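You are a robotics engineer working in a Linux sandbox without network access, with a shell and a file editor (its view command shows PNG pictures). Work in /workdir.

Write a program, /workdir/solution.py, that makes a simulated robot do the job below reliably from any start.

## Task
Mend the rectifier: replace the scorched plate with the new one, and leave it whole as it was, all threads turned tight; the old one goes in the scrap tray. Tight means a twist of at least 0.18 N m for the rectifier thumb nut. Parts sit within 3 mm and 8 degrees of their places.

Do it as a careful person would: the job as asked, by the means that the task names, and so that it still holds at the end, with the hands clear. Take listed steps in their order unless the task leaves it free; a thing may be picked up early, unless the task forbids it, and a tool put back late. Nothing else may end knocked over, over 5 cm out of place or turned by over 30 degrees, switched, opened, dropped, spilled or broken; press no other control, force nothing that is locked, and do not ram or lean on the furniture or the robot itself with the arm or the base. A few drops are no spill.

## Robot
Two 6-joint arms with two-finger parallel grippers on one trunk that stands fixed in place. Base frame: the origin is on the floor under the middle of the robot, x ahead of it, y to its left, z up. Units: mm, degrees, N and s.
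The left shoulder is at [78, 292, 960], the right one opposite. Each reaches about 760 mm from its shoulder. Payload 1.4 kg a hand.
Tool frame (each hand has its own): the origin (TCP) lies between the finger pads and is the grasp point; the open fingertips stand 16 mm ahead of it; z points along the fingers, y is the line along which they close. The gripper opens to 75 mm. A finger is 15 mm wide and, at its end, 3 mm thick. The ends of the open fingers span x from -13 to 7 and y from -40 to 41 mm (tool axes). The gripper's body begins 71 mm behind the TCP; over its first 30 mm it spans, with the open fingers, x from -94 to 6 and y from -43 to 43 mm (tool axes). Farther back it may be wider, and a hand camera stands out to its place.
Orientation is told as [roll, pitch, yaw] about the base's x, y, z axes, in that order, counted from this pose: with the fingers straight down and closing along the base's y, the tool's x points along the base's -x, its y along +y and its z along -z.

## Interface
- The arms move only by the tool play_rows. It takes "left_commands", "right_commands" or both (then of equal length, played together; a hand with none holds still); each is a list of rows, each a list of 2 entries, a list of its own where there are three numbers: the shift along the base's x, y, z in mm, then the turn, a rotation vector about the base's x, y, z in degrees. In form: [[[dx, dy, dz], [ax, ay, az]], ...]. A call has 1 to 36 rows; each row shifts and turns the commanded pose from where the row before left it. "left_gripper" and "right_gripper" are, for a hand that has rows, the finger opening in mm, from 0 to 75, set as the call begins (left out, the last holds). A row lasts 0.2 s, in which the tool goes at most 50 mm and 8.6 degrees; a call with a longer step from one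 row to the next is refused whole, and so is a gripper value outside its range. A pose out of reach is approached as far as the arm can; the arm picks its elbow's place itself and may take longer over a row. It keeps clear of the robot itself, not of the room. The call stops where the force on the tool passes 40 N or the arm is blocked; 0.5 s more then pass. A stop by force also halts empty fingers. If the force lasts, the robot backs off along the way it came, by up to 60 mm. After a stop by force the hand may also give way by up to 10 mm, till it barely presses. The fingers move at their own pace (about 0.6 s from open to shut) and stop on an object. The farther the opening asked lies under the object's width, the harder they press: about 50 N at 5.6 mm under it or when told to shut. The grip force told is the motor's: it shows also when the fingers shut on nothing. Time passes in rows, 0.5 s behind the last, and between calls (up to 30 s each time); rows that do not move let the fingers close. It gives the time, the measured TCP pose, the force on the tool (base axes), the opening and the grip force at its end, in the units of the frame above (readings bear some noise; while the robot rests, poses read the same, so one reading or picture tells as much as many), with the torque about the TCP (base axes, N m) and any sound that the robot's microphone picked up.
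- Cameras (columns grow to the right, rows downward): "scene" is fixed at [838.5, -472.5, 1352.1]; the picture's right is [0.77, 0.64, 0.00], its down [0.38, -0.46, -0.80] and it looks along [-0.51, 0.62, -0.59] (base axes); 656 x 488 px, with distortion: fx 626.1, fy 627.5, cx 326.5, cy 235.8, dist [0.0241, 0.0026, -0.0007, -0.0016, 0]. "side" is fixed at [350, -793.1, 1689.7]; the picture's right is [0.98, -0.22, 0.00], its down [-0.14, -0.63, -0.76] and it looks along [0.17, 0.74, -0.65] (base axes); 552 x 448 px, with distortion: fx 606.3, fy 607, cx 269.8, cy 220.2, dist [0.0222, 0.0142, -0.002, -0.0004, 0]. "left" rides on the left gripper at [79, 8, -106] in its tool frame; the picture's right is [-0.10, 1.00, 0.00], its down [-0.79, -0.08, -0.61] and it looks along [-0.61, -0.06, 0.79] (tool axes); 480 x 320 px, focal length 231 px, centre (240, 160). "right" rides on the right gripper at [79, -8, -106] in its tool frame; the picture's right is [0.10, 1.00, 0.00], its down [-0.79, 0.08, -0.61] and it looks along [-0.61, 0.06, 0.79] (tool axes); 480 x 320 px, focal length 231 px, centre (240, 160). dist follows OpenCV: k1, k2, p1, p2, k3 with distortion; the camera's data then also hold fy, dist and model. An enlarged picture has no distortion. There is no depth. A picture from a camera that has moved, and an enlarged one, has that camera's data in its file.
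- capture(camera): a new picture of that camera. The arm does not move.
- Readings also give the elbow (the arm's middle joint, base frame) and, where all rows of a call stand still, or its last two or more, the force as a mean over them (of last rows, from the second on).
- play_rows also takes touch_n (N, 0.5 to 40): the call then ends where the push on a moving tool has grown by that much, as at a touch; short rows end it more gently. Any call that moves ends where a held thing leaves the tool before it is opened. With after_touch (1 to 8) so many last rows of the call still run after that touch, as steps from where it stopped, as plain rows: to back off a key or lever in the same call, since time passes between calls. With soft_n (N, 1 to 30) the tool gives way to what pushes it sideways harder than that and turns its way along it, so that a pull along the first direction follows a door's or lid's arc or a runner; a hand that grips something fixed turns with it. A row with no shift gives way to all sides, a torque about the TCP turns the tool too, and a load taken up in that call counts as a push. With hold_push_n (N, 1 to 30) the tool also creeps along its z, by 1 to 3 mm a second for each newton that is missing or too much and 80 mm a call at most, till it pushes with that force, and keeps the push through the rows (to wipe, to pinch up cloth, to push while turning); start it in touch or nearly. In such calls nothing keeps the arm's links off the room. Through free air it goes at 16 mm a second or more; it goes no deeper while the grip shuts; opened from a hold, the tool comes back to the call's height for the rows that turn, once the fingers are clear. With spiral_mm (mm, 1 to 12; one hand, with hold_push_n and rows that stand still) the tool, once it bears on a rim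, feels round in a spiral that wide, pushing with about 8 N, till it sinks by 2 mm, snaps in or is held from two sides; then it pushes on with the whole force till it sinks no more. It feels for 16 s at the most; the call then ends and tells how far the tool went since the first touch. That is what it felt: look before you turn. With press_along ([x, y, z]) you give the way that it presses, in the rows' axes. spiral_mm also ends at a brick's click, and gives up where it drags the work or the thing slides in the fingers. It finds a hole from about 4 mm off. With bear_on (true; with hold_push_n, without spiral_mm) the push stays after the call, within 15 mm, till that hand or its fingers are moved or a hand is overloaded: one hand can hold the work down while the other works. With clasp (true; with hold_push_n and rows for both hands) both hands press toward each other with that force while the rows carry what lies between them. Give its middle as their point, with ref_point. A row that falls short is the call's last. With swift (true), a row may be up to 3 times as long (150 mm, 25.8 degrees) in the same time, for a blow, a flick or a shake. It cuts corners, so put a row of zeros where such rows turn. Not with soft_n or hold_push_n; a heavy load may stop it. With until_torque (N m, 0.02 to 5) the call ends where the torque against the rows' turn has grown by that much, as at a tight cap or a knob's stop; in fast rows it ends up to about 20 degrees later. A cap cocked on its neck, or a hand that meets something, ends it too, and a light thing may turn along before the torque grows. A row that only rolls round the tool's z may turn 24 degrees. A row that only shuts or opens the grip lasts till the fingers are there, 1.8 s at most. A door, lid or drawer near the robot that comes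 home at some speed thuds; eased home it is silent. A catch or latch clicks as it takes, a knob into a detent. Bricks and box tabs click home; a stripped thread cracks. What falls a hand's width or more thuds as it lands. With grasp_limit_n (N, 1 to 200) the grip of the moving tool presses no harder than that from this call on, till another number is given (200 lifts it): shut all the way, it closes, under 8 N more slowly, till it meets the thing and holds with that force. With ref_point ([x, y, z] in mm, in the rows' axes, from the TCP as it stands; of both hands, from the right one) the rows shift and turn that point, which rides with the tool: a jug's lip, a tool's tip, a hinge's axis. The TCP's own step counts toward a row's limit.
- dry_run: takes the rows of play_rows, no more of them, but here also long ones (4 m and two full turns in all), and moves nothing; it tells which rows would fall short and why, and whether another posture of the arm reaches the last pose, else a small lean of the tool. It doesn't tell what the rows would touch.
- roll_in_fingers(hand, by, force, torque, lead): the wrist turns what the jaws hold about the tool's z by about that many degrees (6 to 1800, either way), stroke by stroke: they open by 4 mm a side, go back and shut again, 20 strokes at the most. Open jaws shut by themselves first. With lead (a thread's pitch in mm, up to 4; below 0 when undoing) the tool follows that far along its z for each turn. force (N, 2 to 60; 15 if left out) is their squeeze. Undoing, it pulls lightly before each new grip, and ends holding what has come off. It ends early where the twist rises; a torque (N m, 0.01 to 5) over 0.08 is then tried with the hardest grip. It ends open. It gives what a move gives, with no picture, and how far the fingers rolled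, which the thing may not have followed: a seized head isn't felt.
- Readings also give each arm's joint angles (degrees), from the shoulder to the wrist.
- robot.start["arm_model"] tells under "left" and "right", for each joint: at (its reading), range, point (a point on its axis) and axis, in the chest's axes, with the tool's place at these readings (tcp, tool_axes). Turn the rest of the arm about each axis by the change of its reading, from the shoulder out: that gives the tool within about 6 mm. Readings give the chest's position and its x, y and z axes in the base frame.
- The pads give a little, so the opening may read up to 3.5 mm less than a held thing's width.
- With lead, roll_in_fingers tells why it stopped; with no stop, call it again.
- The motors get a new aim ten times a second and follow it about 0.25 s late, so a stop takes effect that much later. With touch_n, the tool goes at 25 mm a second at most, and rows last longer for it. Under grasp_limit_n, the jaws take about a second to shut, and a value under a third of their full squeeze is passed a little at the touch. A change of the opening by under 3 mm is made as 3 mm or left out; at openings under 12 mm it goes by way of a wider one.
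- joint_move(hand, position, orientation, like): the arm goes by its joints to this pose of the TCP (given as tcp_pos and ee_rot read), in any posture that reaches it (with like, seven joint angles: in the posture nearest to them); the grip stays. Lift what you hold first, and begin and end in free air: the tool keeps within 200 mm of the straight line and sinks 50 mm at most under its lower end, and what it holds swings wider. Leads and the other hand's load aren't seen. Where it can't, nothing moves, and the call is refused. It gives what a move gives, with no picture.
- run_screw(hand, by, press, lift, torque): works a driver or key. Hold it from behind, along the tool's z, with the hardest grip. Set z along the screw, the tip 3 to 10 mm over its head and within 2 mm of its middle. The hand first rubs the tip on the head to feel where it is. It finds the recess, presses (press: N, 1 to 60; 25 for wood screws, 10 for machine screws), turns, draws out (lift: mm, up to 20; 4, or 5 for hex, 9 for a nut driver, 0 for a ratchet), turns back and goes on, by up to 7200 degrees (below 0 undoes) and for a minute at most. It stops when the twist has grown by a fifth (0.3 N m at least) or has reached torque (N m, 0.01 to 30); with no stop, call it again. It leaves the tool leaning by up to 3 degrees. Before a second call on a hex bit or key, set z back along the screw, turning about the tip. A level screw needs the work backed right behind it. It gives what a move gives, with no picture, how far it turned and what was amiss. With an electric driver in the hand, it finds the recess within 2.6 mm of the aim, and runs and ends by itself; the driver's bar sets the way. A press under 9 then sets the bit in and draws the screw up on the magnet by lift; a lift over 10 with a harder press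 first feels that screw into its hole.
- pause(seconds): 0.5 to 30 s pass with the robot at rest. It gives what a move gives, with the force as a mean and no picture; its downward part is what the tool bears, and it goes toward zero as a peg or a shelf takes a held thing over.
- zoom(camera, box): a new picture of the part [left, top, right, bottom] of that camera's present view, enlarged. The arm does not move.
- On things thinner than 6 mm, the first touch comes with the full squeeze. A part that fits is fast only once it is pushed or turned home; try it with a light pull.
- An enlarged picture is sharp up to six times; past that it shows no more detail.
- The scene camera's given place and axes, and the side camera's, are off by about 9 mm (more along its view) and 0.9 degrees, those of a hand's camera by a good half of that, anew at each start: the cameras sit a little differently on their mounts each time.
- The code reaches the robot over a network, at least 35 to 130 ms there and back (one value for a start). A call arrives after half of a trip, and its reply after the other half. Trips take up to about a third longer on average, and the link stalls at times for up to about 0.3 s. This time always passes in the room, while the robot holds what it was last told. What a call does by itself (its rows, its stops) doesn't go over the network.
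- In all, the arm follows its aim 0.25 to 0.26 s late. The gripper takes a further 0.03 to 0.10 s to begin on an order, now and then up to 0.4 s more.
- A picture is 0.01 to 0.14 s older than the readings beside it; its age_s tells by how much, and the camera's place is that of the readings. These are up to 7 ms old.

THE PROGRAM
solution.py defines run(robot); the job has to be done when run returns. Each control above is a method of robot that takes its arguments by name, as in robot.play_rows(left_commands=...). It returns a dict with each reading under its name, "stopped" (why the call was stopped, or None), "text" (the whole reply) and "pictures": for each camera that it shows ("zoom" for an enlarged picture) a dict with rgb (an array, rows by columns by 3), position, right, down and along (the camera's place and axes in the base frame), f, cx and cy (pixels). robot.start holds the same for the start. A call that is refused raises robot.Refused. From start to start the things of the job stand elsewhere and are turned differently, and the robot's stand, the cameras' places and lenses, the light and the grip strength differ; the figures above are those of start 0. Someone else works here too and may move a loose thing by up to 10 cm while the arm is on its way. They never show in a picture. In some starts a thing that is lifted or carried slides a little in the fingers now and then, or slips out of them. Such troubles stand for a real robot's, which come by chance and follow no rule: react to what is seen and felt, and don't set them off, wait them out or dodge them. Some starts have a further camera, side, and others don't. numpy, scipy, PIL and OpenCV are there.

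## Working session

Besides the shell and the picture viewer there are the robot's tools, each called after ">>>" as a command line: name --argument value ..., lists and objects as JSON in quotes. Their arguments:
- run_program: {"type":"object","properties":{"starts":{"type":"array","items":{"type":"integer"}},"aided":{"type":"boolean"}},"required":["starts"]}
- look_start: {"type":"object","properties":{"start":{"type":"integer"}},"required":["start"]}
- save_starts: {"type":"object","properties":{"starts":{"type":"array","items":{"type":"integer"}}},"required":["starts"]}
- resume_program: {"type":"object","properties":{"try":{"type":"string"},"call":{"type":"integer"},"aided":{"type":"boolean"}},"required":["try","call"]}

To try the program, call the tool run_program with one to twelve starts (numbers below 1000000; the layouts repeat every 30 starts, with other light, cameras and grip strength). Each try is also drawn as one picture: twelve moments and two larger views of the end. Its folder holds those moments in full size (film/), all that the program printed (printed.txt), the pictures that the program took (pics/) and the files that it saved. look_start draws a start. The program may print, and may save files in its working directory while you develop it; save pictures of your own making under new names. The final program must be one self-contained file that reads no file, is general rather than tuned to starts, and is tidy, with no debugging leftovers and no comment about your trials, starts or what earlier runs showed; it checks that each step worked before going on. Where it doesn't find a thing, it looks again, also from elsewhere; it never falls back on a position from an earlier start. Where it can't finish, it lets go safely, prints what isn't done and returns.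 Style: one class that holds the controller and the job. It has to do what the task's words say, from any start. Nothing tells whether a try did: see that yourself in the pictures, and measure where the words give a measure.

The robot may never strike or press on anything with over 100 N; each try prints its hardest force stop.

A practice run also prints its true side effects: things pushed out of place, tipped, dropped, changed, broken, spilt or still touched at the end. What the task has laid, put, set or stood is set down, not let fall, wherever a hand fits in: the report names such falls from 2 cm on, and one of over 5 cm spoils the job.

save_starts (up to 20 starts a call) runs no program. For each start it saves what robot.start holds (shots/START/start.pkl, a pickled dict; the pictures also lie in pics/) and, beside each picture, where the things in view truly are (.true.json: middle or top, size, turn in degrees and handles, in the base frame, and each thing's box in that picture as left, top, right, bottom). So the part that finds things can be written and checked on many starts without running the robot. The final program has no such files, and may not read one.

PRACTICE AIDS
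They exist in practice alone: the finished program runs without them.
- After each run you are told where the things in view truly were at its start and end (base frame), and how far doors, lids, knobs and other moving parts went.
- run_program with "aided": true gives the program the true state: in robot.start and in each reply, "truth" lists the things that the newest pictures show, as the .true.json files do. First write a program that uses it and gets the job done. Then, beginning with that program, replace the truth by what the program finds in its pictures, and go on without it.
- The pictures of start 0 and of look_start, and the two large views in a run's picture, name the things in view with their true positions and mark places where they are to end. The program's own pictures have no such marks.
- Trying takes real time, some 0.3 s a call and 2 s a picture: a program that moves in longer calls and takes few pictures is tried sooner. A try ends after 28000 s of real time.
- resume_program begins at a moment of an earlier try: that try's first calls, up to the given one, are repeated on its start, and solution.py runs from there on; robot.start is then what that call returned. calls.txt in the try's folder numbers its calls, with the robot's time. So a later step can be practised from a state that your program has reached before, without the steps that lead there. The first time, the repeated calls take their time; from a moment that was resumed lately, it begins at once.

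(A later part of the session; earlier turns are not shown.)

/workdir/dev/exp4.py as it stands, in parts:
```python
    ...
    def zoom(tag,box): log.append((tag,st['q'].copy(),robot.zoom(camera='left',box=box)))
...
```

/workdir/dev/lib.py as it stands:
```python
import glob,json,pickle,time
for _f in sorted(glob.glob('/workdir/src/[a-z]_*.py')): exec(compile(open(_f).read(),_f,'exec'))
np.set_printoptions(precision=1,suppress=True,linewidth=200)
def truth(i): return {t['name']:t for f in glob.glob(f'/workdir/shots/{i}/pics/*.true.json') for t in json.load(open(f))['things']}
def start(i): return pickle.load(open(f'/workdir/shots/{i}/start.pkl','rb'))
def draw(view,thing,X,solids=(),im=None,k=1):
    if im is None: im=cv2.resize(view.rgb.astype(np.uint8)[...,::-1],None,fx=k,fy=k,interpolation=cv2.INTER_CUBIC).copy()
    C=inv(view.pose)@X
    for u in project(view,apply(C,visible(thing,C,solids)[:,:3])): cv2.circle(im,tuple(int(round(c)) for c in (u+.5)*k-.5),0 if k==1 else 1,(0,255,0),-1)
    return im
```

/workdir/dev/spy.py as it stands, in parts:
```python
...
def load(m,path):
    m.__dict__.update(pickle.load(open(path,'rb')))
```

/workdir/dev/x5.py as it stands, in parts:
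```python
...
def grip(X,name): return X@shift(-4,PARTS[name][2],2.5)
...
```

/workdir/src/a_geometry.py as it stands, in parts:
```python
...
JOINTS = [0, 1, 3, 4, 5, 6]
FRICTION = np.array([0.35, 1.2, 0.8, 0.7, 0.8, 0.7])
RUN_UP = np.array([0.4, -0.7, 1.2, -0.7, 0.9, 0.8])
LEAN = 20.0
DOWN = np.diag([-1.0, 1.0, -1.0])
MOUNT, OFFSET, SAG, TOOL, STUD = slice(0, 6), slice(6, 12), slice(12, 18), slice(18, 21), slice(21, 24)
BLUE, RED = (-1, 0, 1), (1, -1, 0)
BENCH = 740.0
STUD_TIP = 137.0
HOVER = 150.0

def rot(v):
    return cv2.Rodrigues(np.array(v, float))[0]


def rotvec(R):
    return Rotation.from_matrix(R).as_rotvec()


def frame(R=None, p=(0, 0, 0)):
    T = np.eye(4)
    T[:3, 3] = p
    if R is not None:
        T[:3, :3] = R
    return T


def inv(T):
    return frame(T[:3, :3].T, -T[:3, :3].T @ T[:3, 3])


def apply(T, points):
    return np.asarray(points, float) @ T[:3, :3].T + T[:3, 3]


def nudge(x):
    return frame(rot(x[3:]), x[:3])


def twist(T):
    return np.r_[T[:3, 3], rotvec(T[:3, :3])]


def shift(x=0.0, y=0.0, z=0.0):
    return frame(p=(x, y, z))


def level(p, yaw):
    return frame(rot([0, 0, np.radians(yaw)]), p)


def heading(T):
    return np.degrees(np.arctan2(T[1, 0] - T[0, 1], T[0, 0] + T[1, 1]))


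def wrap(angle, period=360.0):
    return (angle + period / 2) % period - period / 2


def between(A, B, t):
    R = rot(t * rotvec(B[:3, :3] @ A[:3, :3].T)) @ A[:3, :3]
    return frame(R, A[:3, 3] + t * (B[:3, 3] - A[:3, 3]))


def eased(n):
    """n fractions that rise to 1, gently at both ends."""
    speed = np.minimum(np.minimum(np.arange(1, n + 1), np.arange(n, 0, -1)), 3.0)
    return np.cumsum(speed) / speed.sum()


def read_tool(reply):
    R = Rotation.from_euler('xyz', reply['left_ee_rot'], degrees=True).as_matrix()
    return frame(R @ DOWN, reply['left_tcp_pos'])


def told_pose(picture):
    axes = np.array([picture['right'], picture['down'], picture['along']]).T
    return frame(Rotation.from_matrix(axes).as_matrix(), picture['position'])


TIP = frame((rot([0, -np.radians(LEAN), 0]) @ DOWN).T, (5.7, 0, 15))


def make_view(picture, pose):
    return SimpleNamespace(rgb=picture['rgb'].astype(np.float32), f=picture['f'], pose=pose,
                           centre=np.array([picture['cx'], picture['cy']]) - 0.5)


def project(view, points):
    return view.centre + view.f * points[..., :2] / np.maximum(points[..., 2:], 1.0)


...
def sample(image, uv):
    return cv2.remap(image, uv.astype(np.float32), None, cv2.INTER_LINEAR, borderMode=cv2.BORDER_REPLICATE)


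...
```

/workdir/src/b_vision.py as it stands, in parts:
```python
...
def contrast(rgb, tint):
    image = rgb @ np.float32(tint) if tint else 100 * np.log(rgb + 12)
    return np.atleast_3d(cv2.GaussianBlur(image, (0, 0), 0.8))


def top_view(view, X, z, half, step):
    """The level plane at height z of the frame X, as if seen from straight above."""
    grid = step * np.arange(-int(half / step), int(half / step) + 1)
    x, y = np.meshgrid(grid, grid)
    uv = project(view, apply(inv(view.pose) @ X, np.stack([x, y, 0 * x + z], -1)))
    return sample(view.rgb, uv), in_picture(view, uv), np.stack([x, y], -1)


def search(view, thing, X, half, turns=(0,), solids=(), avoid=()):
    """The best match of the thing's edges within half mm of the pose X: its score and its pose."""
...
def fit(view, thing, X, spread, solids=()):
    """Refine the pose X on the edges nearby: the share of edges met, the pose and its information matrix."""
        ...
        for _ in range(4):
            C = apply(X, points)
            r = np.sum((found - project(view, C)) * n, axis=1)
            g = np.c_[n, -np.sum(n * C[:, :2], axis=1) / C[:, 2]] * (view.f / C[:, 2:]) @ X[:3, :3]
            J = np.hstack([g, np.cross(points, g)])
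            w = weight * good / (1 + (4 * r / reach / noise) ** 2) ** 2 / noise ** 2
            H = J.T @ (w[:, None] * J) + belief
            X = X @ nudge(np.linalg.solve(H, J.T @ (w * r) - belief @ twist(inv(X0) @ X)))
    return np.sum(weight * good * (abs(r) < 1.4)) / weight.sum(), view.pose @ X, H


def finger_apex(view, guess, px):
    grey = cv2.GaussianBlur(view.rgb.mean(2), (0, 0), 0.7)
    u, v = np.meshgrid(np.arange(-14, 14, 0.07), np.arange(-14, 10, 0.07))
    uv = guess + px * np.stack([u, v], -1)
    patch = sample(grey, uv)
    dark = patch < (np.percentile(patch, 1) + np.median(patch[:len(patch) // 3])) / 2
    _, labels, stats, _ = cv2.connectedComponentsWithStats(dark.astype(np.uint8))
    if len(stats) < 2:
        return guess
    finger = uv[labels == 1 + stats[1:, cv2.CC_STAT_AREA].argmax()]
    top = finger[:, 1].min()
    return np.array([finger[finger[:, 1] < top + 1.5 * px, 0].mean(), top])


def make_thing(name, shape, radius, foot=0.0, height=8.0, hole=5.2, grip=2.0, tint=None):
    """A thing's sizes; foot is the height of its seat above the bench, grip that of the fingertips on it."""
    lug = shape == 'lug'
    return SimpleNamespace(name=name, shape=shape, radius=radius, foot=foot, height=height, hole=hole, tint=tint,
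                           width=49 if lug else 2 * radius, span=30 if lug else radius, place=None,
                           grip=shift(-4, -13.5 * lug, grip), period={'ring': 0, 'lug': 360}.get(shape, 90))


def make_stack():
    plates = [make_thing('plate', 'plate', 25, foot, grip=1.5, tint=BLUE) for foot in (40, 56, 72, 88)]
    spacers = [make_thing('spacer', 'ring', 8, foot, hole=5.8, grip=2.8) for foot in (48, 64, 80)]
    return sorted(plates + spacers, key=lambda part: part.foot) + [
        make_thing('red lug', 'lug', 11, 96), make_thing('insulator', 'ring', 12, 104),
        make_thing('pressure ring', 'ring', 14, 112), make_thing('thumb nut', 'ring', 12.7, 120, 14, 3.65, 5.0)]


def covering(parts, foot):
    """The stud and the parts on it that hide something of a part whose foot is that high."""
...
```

```bash
cd /workdir
python3 - <<'E'
s=open('/workdir/src/b_vision.py').read()
s=s.replace('''def finger_apex''','''def locate(view, thing, X, half, spread, lifts=(0,), turns=None, solids=(), avoid=()):
    """Search round X, at several heights along the line of sight, and refine the best match."""
    if turns is None:
        turns = np.arange(0, thing.period or 1, 7.5)
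    ray = view.pose[:3, 3] - X[:3, 3]
    matches = [search(view, thing, shift(*ray * lift / ray[2]) @ X, half, turns, solids, avoid) for lift in lifts]
    position, height, tilt = spread
    spread = (position, position, height, tilt, tilt, 0.1 if thing.period else 1e-3)
    return fit(view, thing, max(matches, key=lambda match: match[0])[1], spread, solids)


def bare_bench(view, X):
    """Points on a grid round X: their places, whether they show smooth bench top, and whether they show at all."""
    rgb, seen, grid = top_view(view, X, 0, 280, 2.0)
    slope = np.hypot(*np.gradient(contrast(rgb, None), axis=(0, 1))).max(2)
    smooth = cv2.erode(np.uint8((slope < 4) & seen), np.ones((5, 5)))
    labels = cv2.connectedComponents(smooth)[1]
    bench = np.bincount(labels[(smooth > 0) & (np.linalg.norm(grid, axis=-1) < 170)], minlength=1).argmax()
    return grid, (labels == bench) & (smooth > 0), seen


def finger_apex''')
open('/workdir/src/b_vision.py','w').write(s)
s=open('/workdir/src/a_geometry.py').read()
s=s.replace('''def heading(T)''','''def pitch(angle):
    return frame(rot([0, np.radians(angle), 0]))


def heading(T)''')
s=s.replace('''TIP = frame((rot([0, -np.radians(LEAN), 0]) @ DOWN).T, (5.7, 0, 15))
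''','''def leg(A, B, pace=30.0):
    """Poses from A to B, at most pace mm and 6 degrees apart."""
    d = twist(inv(A) @ B)
    n = 2 + int(max(np.linalg.norm(d[:3]) / pace, np.degrees(np.linalg.norm(d[3:])) / 6))
    return [between(A, B, t) for t in eased(n)]


# The frame between the fingertips, level when the hand leans forward by LEAN, and points on the hand in it.
TIP = frame((rot([0, -np.radians(LEAN), 0]) @ DOWN).T, (5.7, 0, 15))
HAND = apply(inv(TIP), [
    *product((-94, -69, -44, -19, 6), (-55, -28, 0, 28, 55), (-71,)),
    *[(x, y, z) for y in (-17, 8, 33) for x, z in ((30, -100), (62, -118), (79, -106), (96, -93), (110, -111))],
    *[(x, y, z) for y in (-40, -20, 0, 20, 40) for x, z in ((6, 16), (-7, 16), (-29, -13), (-50, -42), (6, -28))]])
''').replace('HOVER = 150.0','HOVER = 155.0')
open('/workdir/src/a_geometry.py','w').write(s)
E
cat > src/c_arm.py <<'E'
class Mender:
    def __init__(self, robot):
        self.robot = robot
        start = robot.start
        model = start['arm_model']['left']
        chest = np.array(start['chest position'])
        self.home = np.array(model['at'])[JOINTS]
        self.limits = np.array(model['range'])[JOINTS] + [2.0, -2.0]
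        self.limits[2, 0] = 25.0
        self.pivots = np.array(model['point'])[JOINTS] + chest
        self.axes = np.array(model['axis'])[JOINTS]
        self.axes /= np.linalg.norm(self.axes, axis=1)[:, None]
        self.home_tool = frame(Rotation.from_matrix(np.array(model['tool_axes']).T).as_matrix(), model['tcp'] + chest)
        self.mount = inv(read_tool(start)) @ told_pose(start['pictures']['left'])
        self.focal = start['pictures']['left']['f']

        # Estimated together: camera mount, joint offsets, joint sag, tool shift and the foot of the stud.
        self.x = np.zeros(24)
        self.x[SAG] = [0, 0.5, 0.3, 2.3, 2.3, 0]
        self.x[STUD] = [480, 120, BENCH]
        self.cov = np.diag(np.r_[5, 5, 12, [0.012] * 3, [1.5] * 6, 0.01, [1] * 4, 0.5, [1.5] * 3, [50] * 3] ** 2)
        self.fix = np.eye(4)
        self.yaw = 0.0
        self.take(start)
        self.command = self.aim = self.home

        self.stack = make_stack()
        self.lug, self.nut = self.stack[-4], self.stack[-1]
        self.new = make_thing('new plate', 'plate', 25, grip=1.5, tint=BLUE)
        self.tray = make_thing('scrap tray', 'tray', 58, height=21, tint=RED)
        self.loose = self.stack + [self.new, self.tray]
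        self.load = self.held = None

    # ---- kinematics

    def forward(self, q):
        T, axes, pivots = np.eye(4), [], []
        for axis, pivot, angle in zip(self.axes, self.pivots, np.radians(q - self.home)):
            axes.append(T[:3, :3] @ axis)
            pivots.append(apply(T, pivot))
            R = rot(axis * angle)
            T = T @ frame(R, pivot - R @ pivot)
        T = T @ self.home_tool
        return T, np.radians(np.hstack([np.cross(axes, T[:3, 3] - pivots), axes]).T)

    def tool(self, q, x):
        T, J = self.forward(q)
        levers = np.degrees(J[2] + np.cross(J[3:].T, T[:3, :3] @ [-44, 0, -110])[:, 2]) / 400
        return self.forward(q + x[OFFSET] - x[SAG] * levers)[0] @ shift(*x[TOOL])

    def camera(self, q, x):
        return self.tool(q, x) @ self.mount @ nudge(x[MOUNT])

    def tip(self):
        return self.fix @ self.tool(self.q, self.x) @ TIP

    def eye(self):
        return self.fix @ self.camera(self.q, self.x)

    def stud(self, z=0.0, yaw=None):
        return level(self.x[STUD] + [0, 0, z], self.yaw if yaw is None else yaw)

    def above_bench(self, X):
        return X[2, 3] - self.x[STUD][2]

    def bearing(self, X):
        x, y, _ = X[:3, 3] - self.pivots[0]
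        return np.degrees(np.arctan2(y, x))

    def distance(self, X):
        return np.hypot(*(X[:2, 3] - self.pivots[0, :2]))

    def solve(self, F, q=None):
        """Joint readings that put the fingertips at F, and by how much they miss it."""
        goal = inv(self.fix) @ F @ inv(TIP)
        q = self.aim if q is None else q
        weight = np.array([1, 1, 1, 200, 200, 200.])
        for _ in range(30):
            T = self.tool(q, self.x)
            error = weight * np.r_[goal[:3, 3] - T[:3, 3], rotvec(goal[:3, :3] @ T[:3, :3].T)]
            J = weight[:, None] * self.forward(q)[1]
            step = np.linalg.solve(J.T @ J + 1e-3 * np.eye(6), J.T @ error)
            q, before = np.clip(q + step / max(1, abs(step).max() / 15), *self.limits.T), q
            if abs(q - before).max() < 0.02:
                break
        return q, np.linalg.norm(error)

    def reachable(self, F, elbow=0.0):
        q, error = self.solve(F)
        return error < 1 and q[2] > elbow

    def lack(self, F, plates=None):
        """How much higher than at F the hand and its load have to be to pass over the rectifier."""
        points = HAND
        if self.load:
            span = np.linspace(-self.load.span, self.load.span, 3)
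            points = np.vstack([HAND, apply(self.held, list(product(span, span, [0])))])
        if plates is None:
            plates = max(part.foot for part in self.stack if part.period) + 8
        x, y, z = apply(inv(self.stud()) @ F, points).T
        within = [np.hypot(x, y) < 27, np.hypot(x, y) < 47, (abs(x) < 60) & (abs(y) < 50)]
        return (np.select(within, [STUD_TIP + 11, plates + 8, 34], -np.inf) - z).max()

    # ---- motion

    def take(self, reply):
        """Keep a reply; the pose reading refines the joint readings, which come rounded."""
        self.reply = reply
        self.gap = reply['left_finger_gap']
        q = np.array(reply['left_joint angles'])[JOINTS]
        (T, J), read = self.forward(q), read_tool(reply)
        weight = 1 / np.array([.15, .15, .15, .001, .001, .001])
        error = weight * np.r_[read[:3, 3] - T[:3, 3], rotvec(read[:3, :3] @ T[:3, :3].T)]
        J = weight[:, None] * J
        self.q = q + np.linalg.solve(J.T @ J + np.eye(6) / 0.04 ** 2, J.T @ error)

    def play(self, commands, **options):
        """Send joint commands as rows. A stop that was not asked for is raised."""
        rows, ends = [], []
        for q in commands:
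            before = ends[-1] if ends else self.command
            A, B = self.forward(before)[0], self.forward(q)[0]
            turn = np.degrees(np.linalg.norm(rotvec(B[:3, :3] @ A[:3, :3].T)))
            n = 1 + int(max(np.linalg.norm(B[:3, 3] - A[:3, 3]) / 45, turn / (25 if options.get('swift') else 8.4)))
            for k in range(1, n + 1):
                ends.append(before + (q - before) * k / n)
                B = self.forward(ends[-1])[0]
                rows.append([list(B[:3, 3] - A[:3, 3]), list(np.degrees(rotvec(B[:3, :3] @ A[:3, :3].T)))])
                A = B
        for k in range(0, len(rows), 36):
            self.take(self.robot.play_rows(left_commands=rows[k:k + 36], **options))
            self.command = ends[k:k + 36][-1]
            stopped = self.reply['stopped']
            if stopped or abs(self.q - self.command).max() > 8:
                self.command = self.aim = self.q
                if stopped and 'until_torque' in options:
                    return
                raise RuntimeError(stopped or 'the arm fell short')

    def follow(self, frames, wait=0, **options):
        """Pass through the poses, each joint leading by its friction; wait rows let the fingers move first."""
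        path = [self.aim]
        for F in frames:
            q, error = self.solve(F, path[-1])
            if error > 8:
                raise RuntimeError('a pose is out of reach')
            path.append(q)
        path[0] = self.q
        leads = FRICTION * np.clip(np.diff(path, axis=0) / 0.06, -1, 1)
        commands = [self.command] * wait + list(path[1:] + leads)
        self.aim = path[-1]
        self.play(commands + [commands[-1], self.aim], **options)

    def glide(self, F, pace=30.0, **options):
        self.follow(leg(self.tip(), F, pace), **options)

    def travel(self, F, **options):
        """Straight up, across above whatever is in the way, and straight down to F."""
        A = self.tip()
        cruise = self.x[STUD][2] + 55
        ends = [shift(z=max(0, cruise - X[2, 3])) @ X for X in (A, F)]
        track = [between(*ends, t) for t in np.linspace(0, 1, 41)]
        z = np.array([X[2, 3] + max(0, self.lack(X)) for X in track])
        z = np.maximum(z, np.minimum(np.maximum.accumulate(z), np.maximum.accumulate(z[::-1])[::-1]))
        track = [shift(z=height - X[2, 3]) @ X for X, height in zip(track, z)]
        steps = [twist(inv(X) @ Y) for X, Y in zip(track, track[1:])]
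        rows = np.cumsum([1e-6] + [max(np.linalg.norm(d[:3]) / 25, np.linalg.norm(d[3:]) / 0.1) for d in steps])
        places = np.interp(eased(2 + int(rows[-1])) * rows[-1], rows, np.arange(41))
        frames = [between(track[min(int(u), 39)], track[min(int(u), 39) + 1], u - min(int(u), 39)) for u in places]
        rise = leg(A, track[0], 20) if track[0][2, 3] > A[2, 3] + 3 else []
        sink = leg(track[-1], F, 15) if track[-1][2, 3] > F[2, 3] else []
        self.follow(rise + frames + sink, **options)

    def settle(self, F, tolerance=1.3, tries=3):
        """Run every joint up to its aim from the same side, and learn how far the command is off."""
        lead = FRICTION * np.sign(RUN_UP)
        for _ in range(tries):
            self.aim = aim = self.solve(F)[0]
            ramp = [aim - lead + RUN_UP * t for t in (0.65, 0.3, 0, 0)]
            self.play([aim + RUN_UP + lead] * 3 + ramp + [aim])
            self.command = self.command + 0.75 * (self.q - aim)
            if self.miss(F) < tolerance:
                break

    def miss(self, F):
        return np.linalg.norm(self.tip()[:3, 3] - F[:3, 3])

    def fingers(self, gap, **options):
        self.play([self.command], left_gripper=gap, **options)

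    def clear_right_arm(self):
        start = self.robot.start
        pivot = np.add(start['arm_model']['right']['point'][0], start['chest position'])
        arm = np.array(start['right_tcp_pos']) - pivot
        turns = eased(18) * (-50 - np.degrees(np.arctan2(arm[1], arm[0])))
        places = [rot([0, 0, np.radians(a)]) @ arm for a in np.r_[0, turns]]
        rows = [[list(d), [0, 0, a]] for d, a in zip(np.diff(places, axis=0), np.diff(turns, prepend=0))]
        self.take(self.robot.play_rows(right_commands=rows))

E
cat > src/d_see.py <<'E'
    # ---- seeing

    def picture(self, X, half):
        """An enlarged picture that shows about half mm all round the origin of X."""
        p = apply(inv(self.eye()), X[:3, 3])
        h = int(np.clip(half * self.focal / max(p[2], 1), 26, 160)) // 2 * 2
        size = np.array([1.5 * h, h])
        middle = np.clip([240, 160] + self.focal * p[:2] / max(p[2], 1), size, [480, 320] - size).round()
        reply = self.robot.zoom(camera='left', box=[int(u) for u in np.r_[middle - size, middle + size]])
        return make_view(reply['pictures']['zoom'], self.eye())

    def learn(self, residual, noise):
        """Kalman update from a function of the state that should be zero."""
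        x = self.x
        for _ in range(2):
            r = residual(x)
            J = np.array([(residual(x + 1e-4 * e) - r) / 1e-4 for e in np.eye(len(x))]).T
            gain = self.cov @ J.T @ np.linalg.inv(J @ self.cov @ J.T + noise)
            x = self.x - gain @ (r + J @ (self.x - x))
        self.x = x
        self.cov = self.cov - gain @ J @ self.cov

    def calibrate_fingers(self):
        """Find both fingertips in the picture, at two openings, and learn where the camera sits."""
        middles = []
        for gap in (60, 30):
            self.fingers(gap)
            view = self.picture(self.tip(), gap / 3 + 16)
            half = self.gap / 2 + 1.63
            tips = apply(inv(view.pose) @ self.tip(), [[0, -half, 0], [0, half, 0]])
            rays = [np.r_[(finger_apex(view, project(view, p), view.f / p[2]) - view.centre) / view.f, 1] for p in tips]
            depths = np.linalg.lstsq(np.c_[-rays[0], rays[1]], tips[1] - tips[0], rcond=None)[0]
            middles.append((depths[0] * rays[0] + depths[1] * rays[1]) / 2)
        if np.linalg.norm(middles[0] - middles[1]) > 2.5:
            return False
        seen = 0.75 * middles[0] + 0.25 * middles[1]
        self.learn(lambda x: apply(self.mount @ nudge(x[MOUNT]), seen) - TIP[:3, 3], 0.05 ** 2 * np.eye(3))
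        return True

    def top_plate(self):
        return [part for part in self.stack if part.shape == 'plate'][-1]

    def sight_stack(self, half=4.0):
        """Measure the stud by the uppermost plate on it; returns the picture and that plate's yaw."""
        plate = self.top_plate()
        self.fix = np.eye(4)
        view = self.picture(self.stud(plate.foot + 14), 36 + half)
        share, X, H = locate(view, plate, self.stud(plate.foot), half, (20, 20, 0.1), np.linspace(-0.4, 0.4, 5) * half,
                             solids=covering(self.stack, plate.foot))
        if share < 0.55:
            raise RuntimeError('the stack is not where it was')
        seen, yaw = inv(view.pose) @ X, heading(X)

        def residual(x):
            return twist(inv(seen) @ inv(self.camera(self.q, x)) @ level(x[STUD] + [0, 0, plate.foot], yaw))

        local = np.diag([0.9, 0.9, 0.9, 0.005, 0.005, 1.0]) ** 2
        noise = np.linalg.inv(H) + local
        self.learn(residual, noise)
        error = local @ np.linalg.solve(noise, residual(self.x))
        self.fix = shift(*rot([0, 0, np.radians(yaw)]) @ error[:3])
        view.pose = self.eye()
        return view, self.yaw + wrap(heading(view.pose @ seen) - self.yaw, 90)

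    def stack_guesses(self):
        plate = self.top_plate()
        middle = self.stud(plate.foot, 0)
        for camera in ('scene', 'side'):
            if camera in self.robot.start['pictures']:
                picture = self.robot.capture(camera=camera)['pictures'][camera]
                view, avoid = make_view(picture, told_pose(picture)), []
                for _ in range(2):
                    X = search(view, plate, middle, 260, np.arange(0, 90, 7.5), covering(self.stack, plate.foot), avoid)[1]
                    avoid.append((X[:3, 3], 50))
                    yield X
        for x, y in product((0, -110), (0, -110, 110)):
            yield shift(x, y) @ middle

    def find_stack(self):
        """Try likely places with the hand camera till the top plate shows; the red lug tells the stack's front."""
        plate = self.top_plate()
        solids = covering(self.stack, plate.foot)
        for guess in self.stack_guesses():
            guess = level(guess[:3, 3], self.bearing(guess))
            vantages = (guess @ shift(-back, 0, 200 - plate.foot) for back in (70, 100, 130))
            vantage = next((F for F in vantages if self.reachable(F)), None)
            if vantage is None:
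                continue
            self.travel(vantage)
            view = self.picture(guess, 90)
            share, X, _ = locate(view, plate, guess, 80, (20, 20, 0.1), (-30, -15, 0, 15, 30), solids=solids)
            if share < 0.6 or abs(X[2, 3] - guess[2, 3]) > 45:
                continue
            self.x[STUD] = X[:3, 3] - [0, 0, plate.foot]
            self.cov[STUD, STUD] += 50 ** 2 * np.eye(3)
            self.yaw += wrap(heading(X) - self.yaw, 90)
            view, self.yaw = self.sight_stack(8)
            if self.on_stud(self.lug):
                self.yaw += max((0, 90, 180, -90), key=lambda turn: self.lug_match(view, self.yaw + turn))
            return
        raise RuntimeError('the rectifier was not found')

    def lug_match(self, view, yaw):
        X = self.stud(self.lug.foot, yaw)
        block = project(view, apply(inv(view.pose) @ X, [[[0, y, 6] for y in (-27, -31, -35)]]))
        red = np.mean(sample(view.rgb, block) @ RED > 35)
        return search(view, self.lug, X, 1, solids=covering(self.stack, self.lug.foot))[0] + 0.3 * red

    def on_stud(self, part):
        return any(other is part for other in self.stack)

    def see_on_stud(self, view, part):
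        """The pose of a part anywhere between its seat and the stud's tip, or None."""
        matches = []
        for z in np.arange(part.foot, STUD_TIP, 3.0):
            guess, solids = self.stud(z), covering(self.stack, part.foot)
            share, X, _ = locate(view, part, guess, 1, (0.7, 3, 0.08 if part is self.lug else 0.02), solids=solids)
            if share > 0.5 and np.hypot(*(X - guess)[:2, 3]) < 2.5 and self.above_bench(X) > part.foot - 3:
                matches.append((share, z, X))
        if matches:
            X = max(matches)[2]
            return self.stud(self.above_bench(X), self.yaw + wrap(heading(X) - self.yaw, part.period or 1e-9))

    def see_load(self):
        """Measure how the load sits between the fingers."""
        guess = self.tip() @ self.held
        view = self.picture(guess @ shift(y=self.load.grip[1, 3], z=5), self.load.span + 14)
        share, X, _ = locate(view, self.load, guess, 7, (8, 2, 0.04), turns=(0,))
        if share < 0.5:
            raise RuntimeError(f'the {self.load.name} has shifted in the fingers')
        self.held = inv(self.tip()) @ X

    def others(self, thing):
        """The places and sizes of all known things but this one."""
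        known = [(other.place[:3, 3], other.radius) for other in self.loose
                 if other.place is not None and other is not thing and other is not self.tray]
        return known + [(self.x[STUD], 25)]

    def see_on_bench(self, thing, half, lifts=(0,), avoid=()):
        """Look for a thing within half mm of its place; if it is there, its place is renewed."""
        guess = thing.place
        view = self.picture(guess @ shift(z=5), min(half + thing.span + 6, 120))
        share, X, _ = locate(view, thing, guess, half, (20, 4, 0.02), lifts, avoid=self.others(thing) + list(avoid))
        if share < (0.4 if thing is self.tray else 0.58):
            return False
        thing.place = level(X[:3, 3], heading(X))
        return True

    def find(self, thing, avoid=()):
        """Search the bench from several sides, beginning where the thing was last seen."""
        last = self.stud() if thing.place is None else thing.place
        lifts = (-8, 0, 8, 16, 24) if thing.shape == 'plate' else (-4, 4)
        ahead = self.stud(HOVER + 5, self.bearing(self.stud()))
        vantages = [ahead @ shift(x, y) @ pitch(tilt) for x, y, tilt in
                    ((-140, 0, 0), (0, 0, 0), (-130, -130, 0), (0, -130, 0), (-200, 0, 20), (-60, 70, 0))]
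        for vantage in sorted(vantages, key=lambda F: np.hypot(*(F @ shift(110) - last)[:2, 3])):
            if not self.reachable(vantage):
                continue
            self.travel(vantage)
            below = level(np.r_[self.eye()[:2, 3], self.x[STUD][2]], heading(vantage))
            spots = [below @ shift(x, y) for x, y in product((140, 300), (0, -160, 160))]
            for spot in sorted(spots, key=lambda X: np.hypot(*(X - last)[:2, 3])):
                thing.place = spot
                if self.see_on_bench(thing, 100, lifts, avoid):
                    return
        thing.place = None
        raise RuntimeError(f'the {thing.name} was not found')

    def free_spot(self, depth, width, avoid=()):
        """Go above a bare patch of bench with these half sizes, in front of the rectifier, and return its pose."""
        taken = [(apply(inv(self.stud()) @ thing.place, [0, thing.grip[1, 3], 0])[:2], (thing.radius, thing.width / 2))
                 for thing in self.loose if thing.place is not None and thing is not self.load]
        taken += [(apply(inv(self.stud()), point)[:2], (0, 0)) for point in avoid]
        spots = sorted(product(range(-220, 221, 8), range(-200, -39, 8)), key=lambda spot: np.hypot(*spot))
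        spots = [spot for spot in spots if self.distance(self.stud() @ shift(*spot)) > 260
                 and all(any(abs(middle - spot) > np.add(size, (depth + 4, width + 4))) for middle, size in taken)
                 and self.lack(self.stud() @ shift(*spot), 104) < 0]
        while spots:
            X = self.stud() @ shift(*spots[0])
            vantage = X @ shift(-depth - 10, 0, HOVER - 25)
            if self.reachable(X, 40) and self.reachable(vantage):
                self.travel(vantage)
                grid, bare, seen = bare_bench(self.picture(X, 150), self.stud())
                for spot in spots[:]:
                    patch = np.all(abs(grid - spot) < (depth, width), axis=-1)
                    if bare[patch].all() and self.reachable(self.stud() @ shift(*spot), 40):
                        return self.stud() @ shift(*spot)
                    if seen[patch].all() and spot != spots[0]:
                        spots.remove(spot)
            spots.pop(0)
        raise RuntimeError('there is no room on the bench')

E
cat > tmp/t.py <<'E'
import sys; sys.path.insert(0,'/workdir/dev')
from lib import *
L=pickle.load(open('runs/019_start3/log.pkl','rb'))
S=make_stack(); P={'nut':S[10],'ring':S[9],'insulator':S[8],'lug':S[7],'plate':S[6],'spacer':S[5],'scorched':make_thing('old','plate',25,72)}
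S[4]=P['scorched']; rng=np.random.default_rng(0)
for l in L:
    w=l['tag'].split(); v=make_view(l['pic'],l['eye']); p=P[w[1]]
    if w[0] in('held','stud','table','far'):
        out=''
        for k in range(3):
            X0=l['X']; G=X0@shift(*(rng.uniform(-1,1,3)*[4,2,2.5]*(k>0)))
            if w[0] in('held','stud'): s,X,H=locate(v,p,G,7,(8,2,.04),turns=(0,))
            else: s,X,H=locate(v,p,G,20 if w[0]=='table' else 30,(20,4,.02))
            d=twist(inv(X0)@X); out+=' %.2f %s %s'%(s,d[:3],np.r_[np.degrees(d[3:5]),wrap(np.degrees(d[5]),p.period or 360)].round())
        print('%-16s'%l['tag'],out)
    else:
        on=[q for q in S if q.foot<p.foot+(w[0]=='before')]; top=[q for q in on if q.shape=='plate'][-1]
        s,X,H=locate(v,top,l['stud']@shift(z=top.foot),4,(20,20,.1),np.linspace(-1.6,1.6,5),solids=covering(on,top.foot))
        d=twist(inv(level(l['stud'][:3,3]+[0,0,top.foot],heading(X)))@X); print('%-16s'%l['tag'],top.foot,'%.2f'%s,d[:3],np.degrees(d[3:5]),round(wrap(heading(X),90),1))
E
python3 tmp/t.py
```

```text
Traceback (most recent call last):
  File "/workdir/tmp/t.py", line 2, in <module>
    from lib import *
  File "/workdir/dev/lib.py", line 2, in <module>
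    for _f in sorted(glob.glob('/workdir/src/[a-z]_*.py')): exec(compile(open(_f).read(),_f,'exec'))
                                                                 ~~~~~~~^^^^^^^^^^^^^^^^^^^^^^^^^^^
  File "/workdir/src/d_see.py", line 3
    def picture(self, X, half):
IndentationError: unexpected indent
```

```bash
cd /workdir && sed -i "2c exec(compile(''.join(open(f).read() for f in sorted(glob.glob('/workdir/src/[a-z]_*.py'))),'/workdir/tmp/all.py','exec')); open('/workdir/tmp/all.py','w').write(''.join(open(f).read() for f in sorted(glob.glob('/workdir/src/[a-z]_*.py'))))" dev/lib.py && python3 tmp/t.py
```

```text
stud nut          0.66 [ 0.  -0.1 -0.3] [ 0. -0. -0.] 0.61 [-1.1  0.1  0.4] [0. 0. 0.] 0.66 [-0.1 -0.1 -0.3] [ 0.  0. -0.]
held nut          0.63 [ 0.6 -0.2 -0.7] [ 0. -0.  0.] 0.61 [-1.   0.   0.4] [ 0.  0. -0.] 0.63 [ 0.4 -0.2 -0.6] [-0. -0.  0.]
table nut         0.63 [-0.7 -1.2  2.7] [-0.  0. -0.] 0.63 [-0.8 -1.2  2.8] [-0.  0. -0.] 0.64 [-1.  -1.2  2.9] [-0.  0. -0.]
far nut           0.73 [-2.2  0.5  4.1] [-0. -0. -0.] 0.73 [-1.8  0.5  3.5] [-0. -1. -0.] 0.73 [-2.   0.5  3.8] [-0. -1. -0.]
before ring      88 0.99 [ 0.1 -0.4 -0.4] [-0.2 -0. ] -44.7
stud ring         0.80 [ 0.9 -1.  -0.7] [0. 0. 0.] 0.81 [ 1.1 -1.  -0.8] [0. 0. 0.] 0.80 [ 1.  -1.  -0.7] [0. 0. 0.]
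after ring       88 0.97 [ 0.4 -1.   0.1] [-0.1  0. ] -44.9
held ring         0.82 [ 0.3 -0.9 -0.2] [0. 0. 0.] 0.84 [ 0.2 -0.9 -0.1] [ 0.  0. -0.] 0.82 [ 0.5 -0.9 -0.3] [ 0.  0. -0.]
table ring        0.82 [ 0.4 -1.7  1.5] [-0.  0.  0.] 0.82 [ 0.4 -1.7  1.5] [-0.  0. -0.] 0.82 [ 0.4 -1.7  1.5] [-0.  0. -0.]
far ring          0.93 [-0.3 -1.1  2.2] [-0. -1. -0.] 0.93 [-0.2 -1.1  2.1] [-0. -1.  0.] 0.93 [-0.5 -1.1  2.6] [-0. -1.  0.]
before insulator 88 0.99 [-0.5  0.3 -0. ] [0. 0.] -44.8
stud insulator    0.87 [ 0.7  0.2 -0.4] [ 0. -0.  0.] 0.86 [ 0.2  0.3 -0. ] [ 0.  0. -0.] 0.87 [ 0.5  0.3 -0.2] [ 0. -0. -0.]
after insulator  88 0.98 [0.2 0.6 0.1] [-0.1  0.1] 44.6
held insulator    0.86 [-0.1  0.3  0.3] [0. 0. 0.] 0.86 [-0.2  0.3  0.4] [0. 0. 0.] 0.86 [-0.2  0.3  0.4] [0. 0. 0.]
table insulator   0.76 [ 0.3 -0.   1.4] [-0. -0. -0.] 0.77 [ 0.3 -0.   1.5] [-0. -0.  0.] 0.76 [ 0.2 -0.   1.5] [-0. -0. -0.]
far insulator     0.83 [-0.2 -0.1  1.5] [ 0. -1.  0.] 0.83 [ 0.  -0.1  1.1] [ 0. -1. -0.] 0.81 [-0.6 -0.1  2.2] [ 0. -0.  0.]
before lug       88 0.98 [-0.4  0.8 -0.1] [ 0. -0.] 44.8
stud lug          0.86 [ 0.8 -1.4  2. ] [ 0. -1. -0.] 0.44 [-2.8 -1.3 -3. ] [ 0.  0. -0.] 0.85 [ 0.4 -1.4  2.2] [ 0. -0. -0.]
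after lug        88 1.00 [ 0.1 -0.  -0.1] [-0.1  0.1] 44.6
held lug          0.82 [ 0.4 -1.4  2.3] [ 0. -1.  0.] 0.80 [ 0.2 -1.4  2.4] [ 0. -1.  0.] 0.81 [ 0.5 -1.4  2.2] [ 0. -1.  0.]
table lug         0.88 [ 0.5 -2.1 -0.2] [-0. -0.  1.] 0.88 [ 0.5 -2.1 -0.2] [-0. -0.  1.] 0.88 [ 0.5 -2.1 -0.3] [-0. -0.  1.]
far lug           0.92 [-0.3 -1.5  1.8] [-0. -1.  1.] 0.92 [-0.4 -1.5  1.9] [-0. -1.  1.] 0.92 [ 0.1 -1.5  0.9] [-0. -1.  1.]
before plate     88 1.00 [-0.1  0.3  0. ] [-0.  0.] 44.7
stud plate        0.93 [ 0.2 -0.2 -0.2] [0. 0. 0.] 0.93 [ 0.1 -0.2 -0.2] [0. 0. 0.] 0.93 [ 0.2 -0.2 -0.2] [0. 0. 0.]
after plate      72 0.88 [ 0.3 -0.5 -0.1] [-0.6 -1.5] -44.7
held plate        0.92 [ 0.1 -0.1 -0.1] [0. 0. 0.] 0.92 [ 0.1 -0.1 -0.1] [0. 0. 0.] 0.92 [ 0.1 -0.1 -0.1] [0. 0. 0.]
table plate       1.00 [-0.2  0.3 -0.1] [-0.  0.  0.] 1.00 [-0.2  0.3 -0.2] [-0.  0.  0.] 1.00 [-0.2  0.3 -0.2] [-0.  0.  0.]
far plate         1.00 [-1.1  0.6 -1. ] [-0.  1.  0.] 1.00 [-1.1  0.6 -1. ] [-0.  1.  0.] 1.00 [-1.1  0.6 -1. ] [-0.  1.  0.]
before spacer    72 0.86 [ 0.2 -1.2 -0.2] [-0.1 -0.8] -44.7
stud spacer       0.74 [ 1.4  0.6 -0.4] [1. 1. 0.] 0.76 [ 2.   0.5 -0.9] [ 1.  1. -0.] 0.72 [ 1.3  0.6 -0.4] [1. 1. 0.]
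after spacer     72 0.82 [ 0.  -0.2  0. ] [-0.4 -0.4] -44.8
held spacer       0.71 [ 1.2  0.5 -0.3] [ 0.  1. -0.] 0.68 [0.5 0.6 0.3] [ 1.  1. -0.] 0.68 [0.7 0.6 0.1] [ 0.  1. -0.]
table spacer      0.63 [0.8 0.3 0.2] [-0. -1.  0.] 0.63 [0.9 0.3 0.2] [-0. -1.  0.] 0.61 [0.7 0.3 0.3] [-0. -1.  0.]
far spacer        0.50 [ 4.6  0.6 -1.9] [-0. -0.  0.] 0.52 [ 5.8  0.5 -4.1] [-0. -0. -0.] 0.49 [ 4.9  0.6 -2.3] [-0. -0. -0.]
before scorched  72 0.83 [ 0.3 -1.1 -0.3] [-0.1  0.2] -44.8
stud scorched     0.76 [ 1.5  0.1 -0.2] [1. 0. 0.] 0.76 [ 1.5  0.1 -0.3] [0. 0. 0.] 0.76 [ 1.4  0.1 -0.2] [1. 0. 0.]
after scorched   56 1.00 [ 0.7 -1.3  0.7] [-0.3 -0.2] -44.8
```

```bash
cd /workdir && python3 - <<'E'
s=open('src/b_vision.py').read()
s=s.replace("    return np.sum(weight * good * (abs(r) < 1.4)) / weight.sum(), view.pose @ X, H","    met = good & (abs(r) < max(1.2, 0.35 * view.f / X[2, 3]))\n    return weight[met].sum() / weight.sum(), view.pose @ X, H")
open('src/b_vision.py','w').write(s)
s=open('src/d_see.py').read()
s=s.replace("7, (8, 2, 0.04), turns=(0,))","7, (8, 2.5, 0.04), (-3, 0, 3), (0,))")
open('src/d_see.py','w').write(s)
E
cat > tmp/t.py <<'E'
import sys; sys.path.insert(0,'/workdir/dev')
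from lib import *
L=pickle.load(open('runs/019_start3/log.pkl','rb'))
S=make_stack(); P={'nut':S[10],'ring':S[9],'insulator':S[8],'lug':S[7],'plate':S[6],'spacer':S[5],'scorched':make_thing('old','plate',25,72)}
S[4]=P['scorched']; places={}; ims=[]
for l in L:
    w=l['tag'].split(); v=make_view(l['pic'],l['eye']); p=P[w[1]]
    if w[0] in('far','table'):
        places[w[1]]=l['X']; out=''
        for n,q in P.items():
            s,X,H=locate(v,q,l['X'],20,(20,4,.02),(-4,4) if w[0]=='far' else (0,)); sc=search(v,q,X,1)[0]; out+=' %s %.2f/%.2f%s'%(n[:3],s,sc,'*' if q is p else ' ')
        if w[0]=='far':
            out+='\n      nothing:    '
            for n,q in P.items():
                s,X,H=locate(v,q,l['X']@shift(70,50),100,(20,4,.02),(-4,4),avoid=[(Y[:3,3],14) for Y in places.values()]+[(l['stud'][:3,3],25)]); sc=search(v,q,X,1)[0]; out+=' %s %.2f/%.2f '%(n[:3],s,sc)
            grid,bare,seen=bare_bench(v,l['stud']); im=top_view(v,l['stud'],0,280,2.)[0]*seen[...,None]; im[bare]=im[bare]*[.6,1,.6]; ims.append(cv2.resize(im.astype(np.uint8)[::-1,:,::-1],None,fx=1.7,fy=1.7))
        print('%-16s'%l['tag'],out)
    if w[0] in('after','before'):
        m=Mender.__new__(Mender); m.x=np.zeros(24); m.x[STUD]=l['stud'][:3,3]; m.yaw=heading(l['stud']); m.lug=P['lug']; m.stack=[q for q in S if q.foot<=p.foot]
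        X=m.see_on_stud(v,p); print('%-16s'%l['tag'],X if X is None else (round(m.above_bench(X)-p.foot,1),round(heading(X),1)), [round(float(m.lug_match(v,m.yaw+t)),2) for t in (0,90,180,270)] if l['tag']=='before ring' else '')
cv2.imwrite('tmp/a.png',np.vstack([np.hstack(ims[:3]),np.hstack(ims[3:])]))
E
python3 tmp/t.py
```

```text
table nut         nut 0.63/0.68* rin 0.49/0.52  ins 0.22/0.32  lug 0.17/0.42  pla 0.08/0.13  spa 0.22/0.21  sco 0.25/0.25 
far nut           nut 0.62/0.86* rin 0.71/0.82  ins 0.44/0.58  lug 0.30/0.37  pla 0.11/0.12  spa 0.32/0.41  sco 0.16/0.22 
      nothing:     nut 0.32/0.32  rin 0.35/0.21  ins 0.34/0.32  lug 0.37/0.36  pla 0.03/0.16  spa 0.52/0.32  sco 0.37/0.34 
before ring      (np.float64(0.1), np.float64(-45.3)) [1.06, 0.57, -0.08, 0.11]
after ring       None 
table ring        nut 0.62/0.66  rin 0.85/0.80* ins 0.33/0.33  lug 0.28/0.33  pla 0.03/0.11  spa 0.35/0.22  sco 0.17/0.21 
far ring          nut 0.87/0.95  rin 0.95/0.96* ins 0.44/0.67  lug 0.31/0.44  pla 0.04/0.12  spa 0.27/0.46  sco 0.24/0.24 
      nothing:     nut 0.24/0.37  rin 0.37/0.25  ins 0.29/0.34  lug 0.36/0.41  pla 0.20/0.26  spa 0.50/0.51  sco 0.58/0.36 
before insulator (np.float64(0.6), np.float64(-45.3)) 
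after insulator  None 
table insulator   nut 0.49/0.65  rin 0.69/0.78  ins 0.76/0.84* lug 0.35/0.49  pla 0.03/0.10  spa 0.22/0.22  sco 0.37/0.28 
far insulator     nut 0.75/0.93  rin 0.43/0.65  ins 0.76/0.93* lug 0.37/0.70  pla 0.00/0.12  spa 0.27/0.58  sco 0.27/0.36 
      nothing:     nut 0.33/0.39  rin 0.35/0.33  ins 0.35/0.34  lug 0.37/0.35  pla 0.15/0.16  spa 0.59/0.47  sco 0.49/0.29 
before lug       (np.float64(1.1), np.float64(-48.0)) 
after lug        None 
table lug         nut 0.47/0.59  rin 0.33/0.33  ins 0.64/0.74  lug 0.88/0.84* pla 0.08/0.12  spa 0.26/0.35  sco 0.41/0.35 
far lug           nut 0.44/0.62  rin 0.35/0.55  ins 0.87/0.83  lug 0.91/0.89* pla 0.10/0.09  spa 0.28/0.60  sco 0.48/0.33 
      nothing:     nut 0.71/0.61  rin 0.35/0.40  ins 0.57/0.42  lug 0.47/0.39  pla 0.36/0.30  spa 0.68/0.53  sco 0.50/0.30 
before plate     (np.float64(0.0), np.float64(-45.3)) 
after plate      None 
table plate       nut 0.34/0.41  rin 0.34/0.42  ins 0.46/0.59  lug 0.47/0.52  pla 1.00/0.87* spa 0.32/0.29  sco 0.90/0.89 
far plate         nut 0.33/0.65  rin 0.22/0.54  ins 0.78/0.90  lug 0.58/0.66  pla 1.00/0.85* spa 0.27/0.56  sco 0.42/0.55 
      nothing:     nut 0.29/0.37  rin 0.35/0.35  ins 0.32/0.33  lug 0.61/0.39  pla 0.36/0.36  spa 0.64/0.44  sco 0.49/0.38 
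before spacer    (np.float64(1.2), np.float64(-45.3)) 
after spacer     None 
table spacer      nut 0.28/0.29  rin 0.32/0.30  ins 0.36/0.33  lug 0.26/0.38  pla 0.07/0.16  spa 0.66/0.73* sco 0.21/0.20 
far spacer        nut 0.37/0.30  rin 0.26/0.47  ins 0.43/0.55  lug 0.37/0.58  pla 0.08/0.08  spa 0.49/0.68* sco 0.24/0.27 
      nothing:     nut 0.38/0.37  rin 0.46/0.50  ins 0.54/0.50  lug 0.44/0.46  pla 0.27/0.20  spa 0.64/0.45  sco 0.57/0.27 
before scorched  (np.float64(-0.2), np.float64(-44.8)) 
after scorched   None 
```

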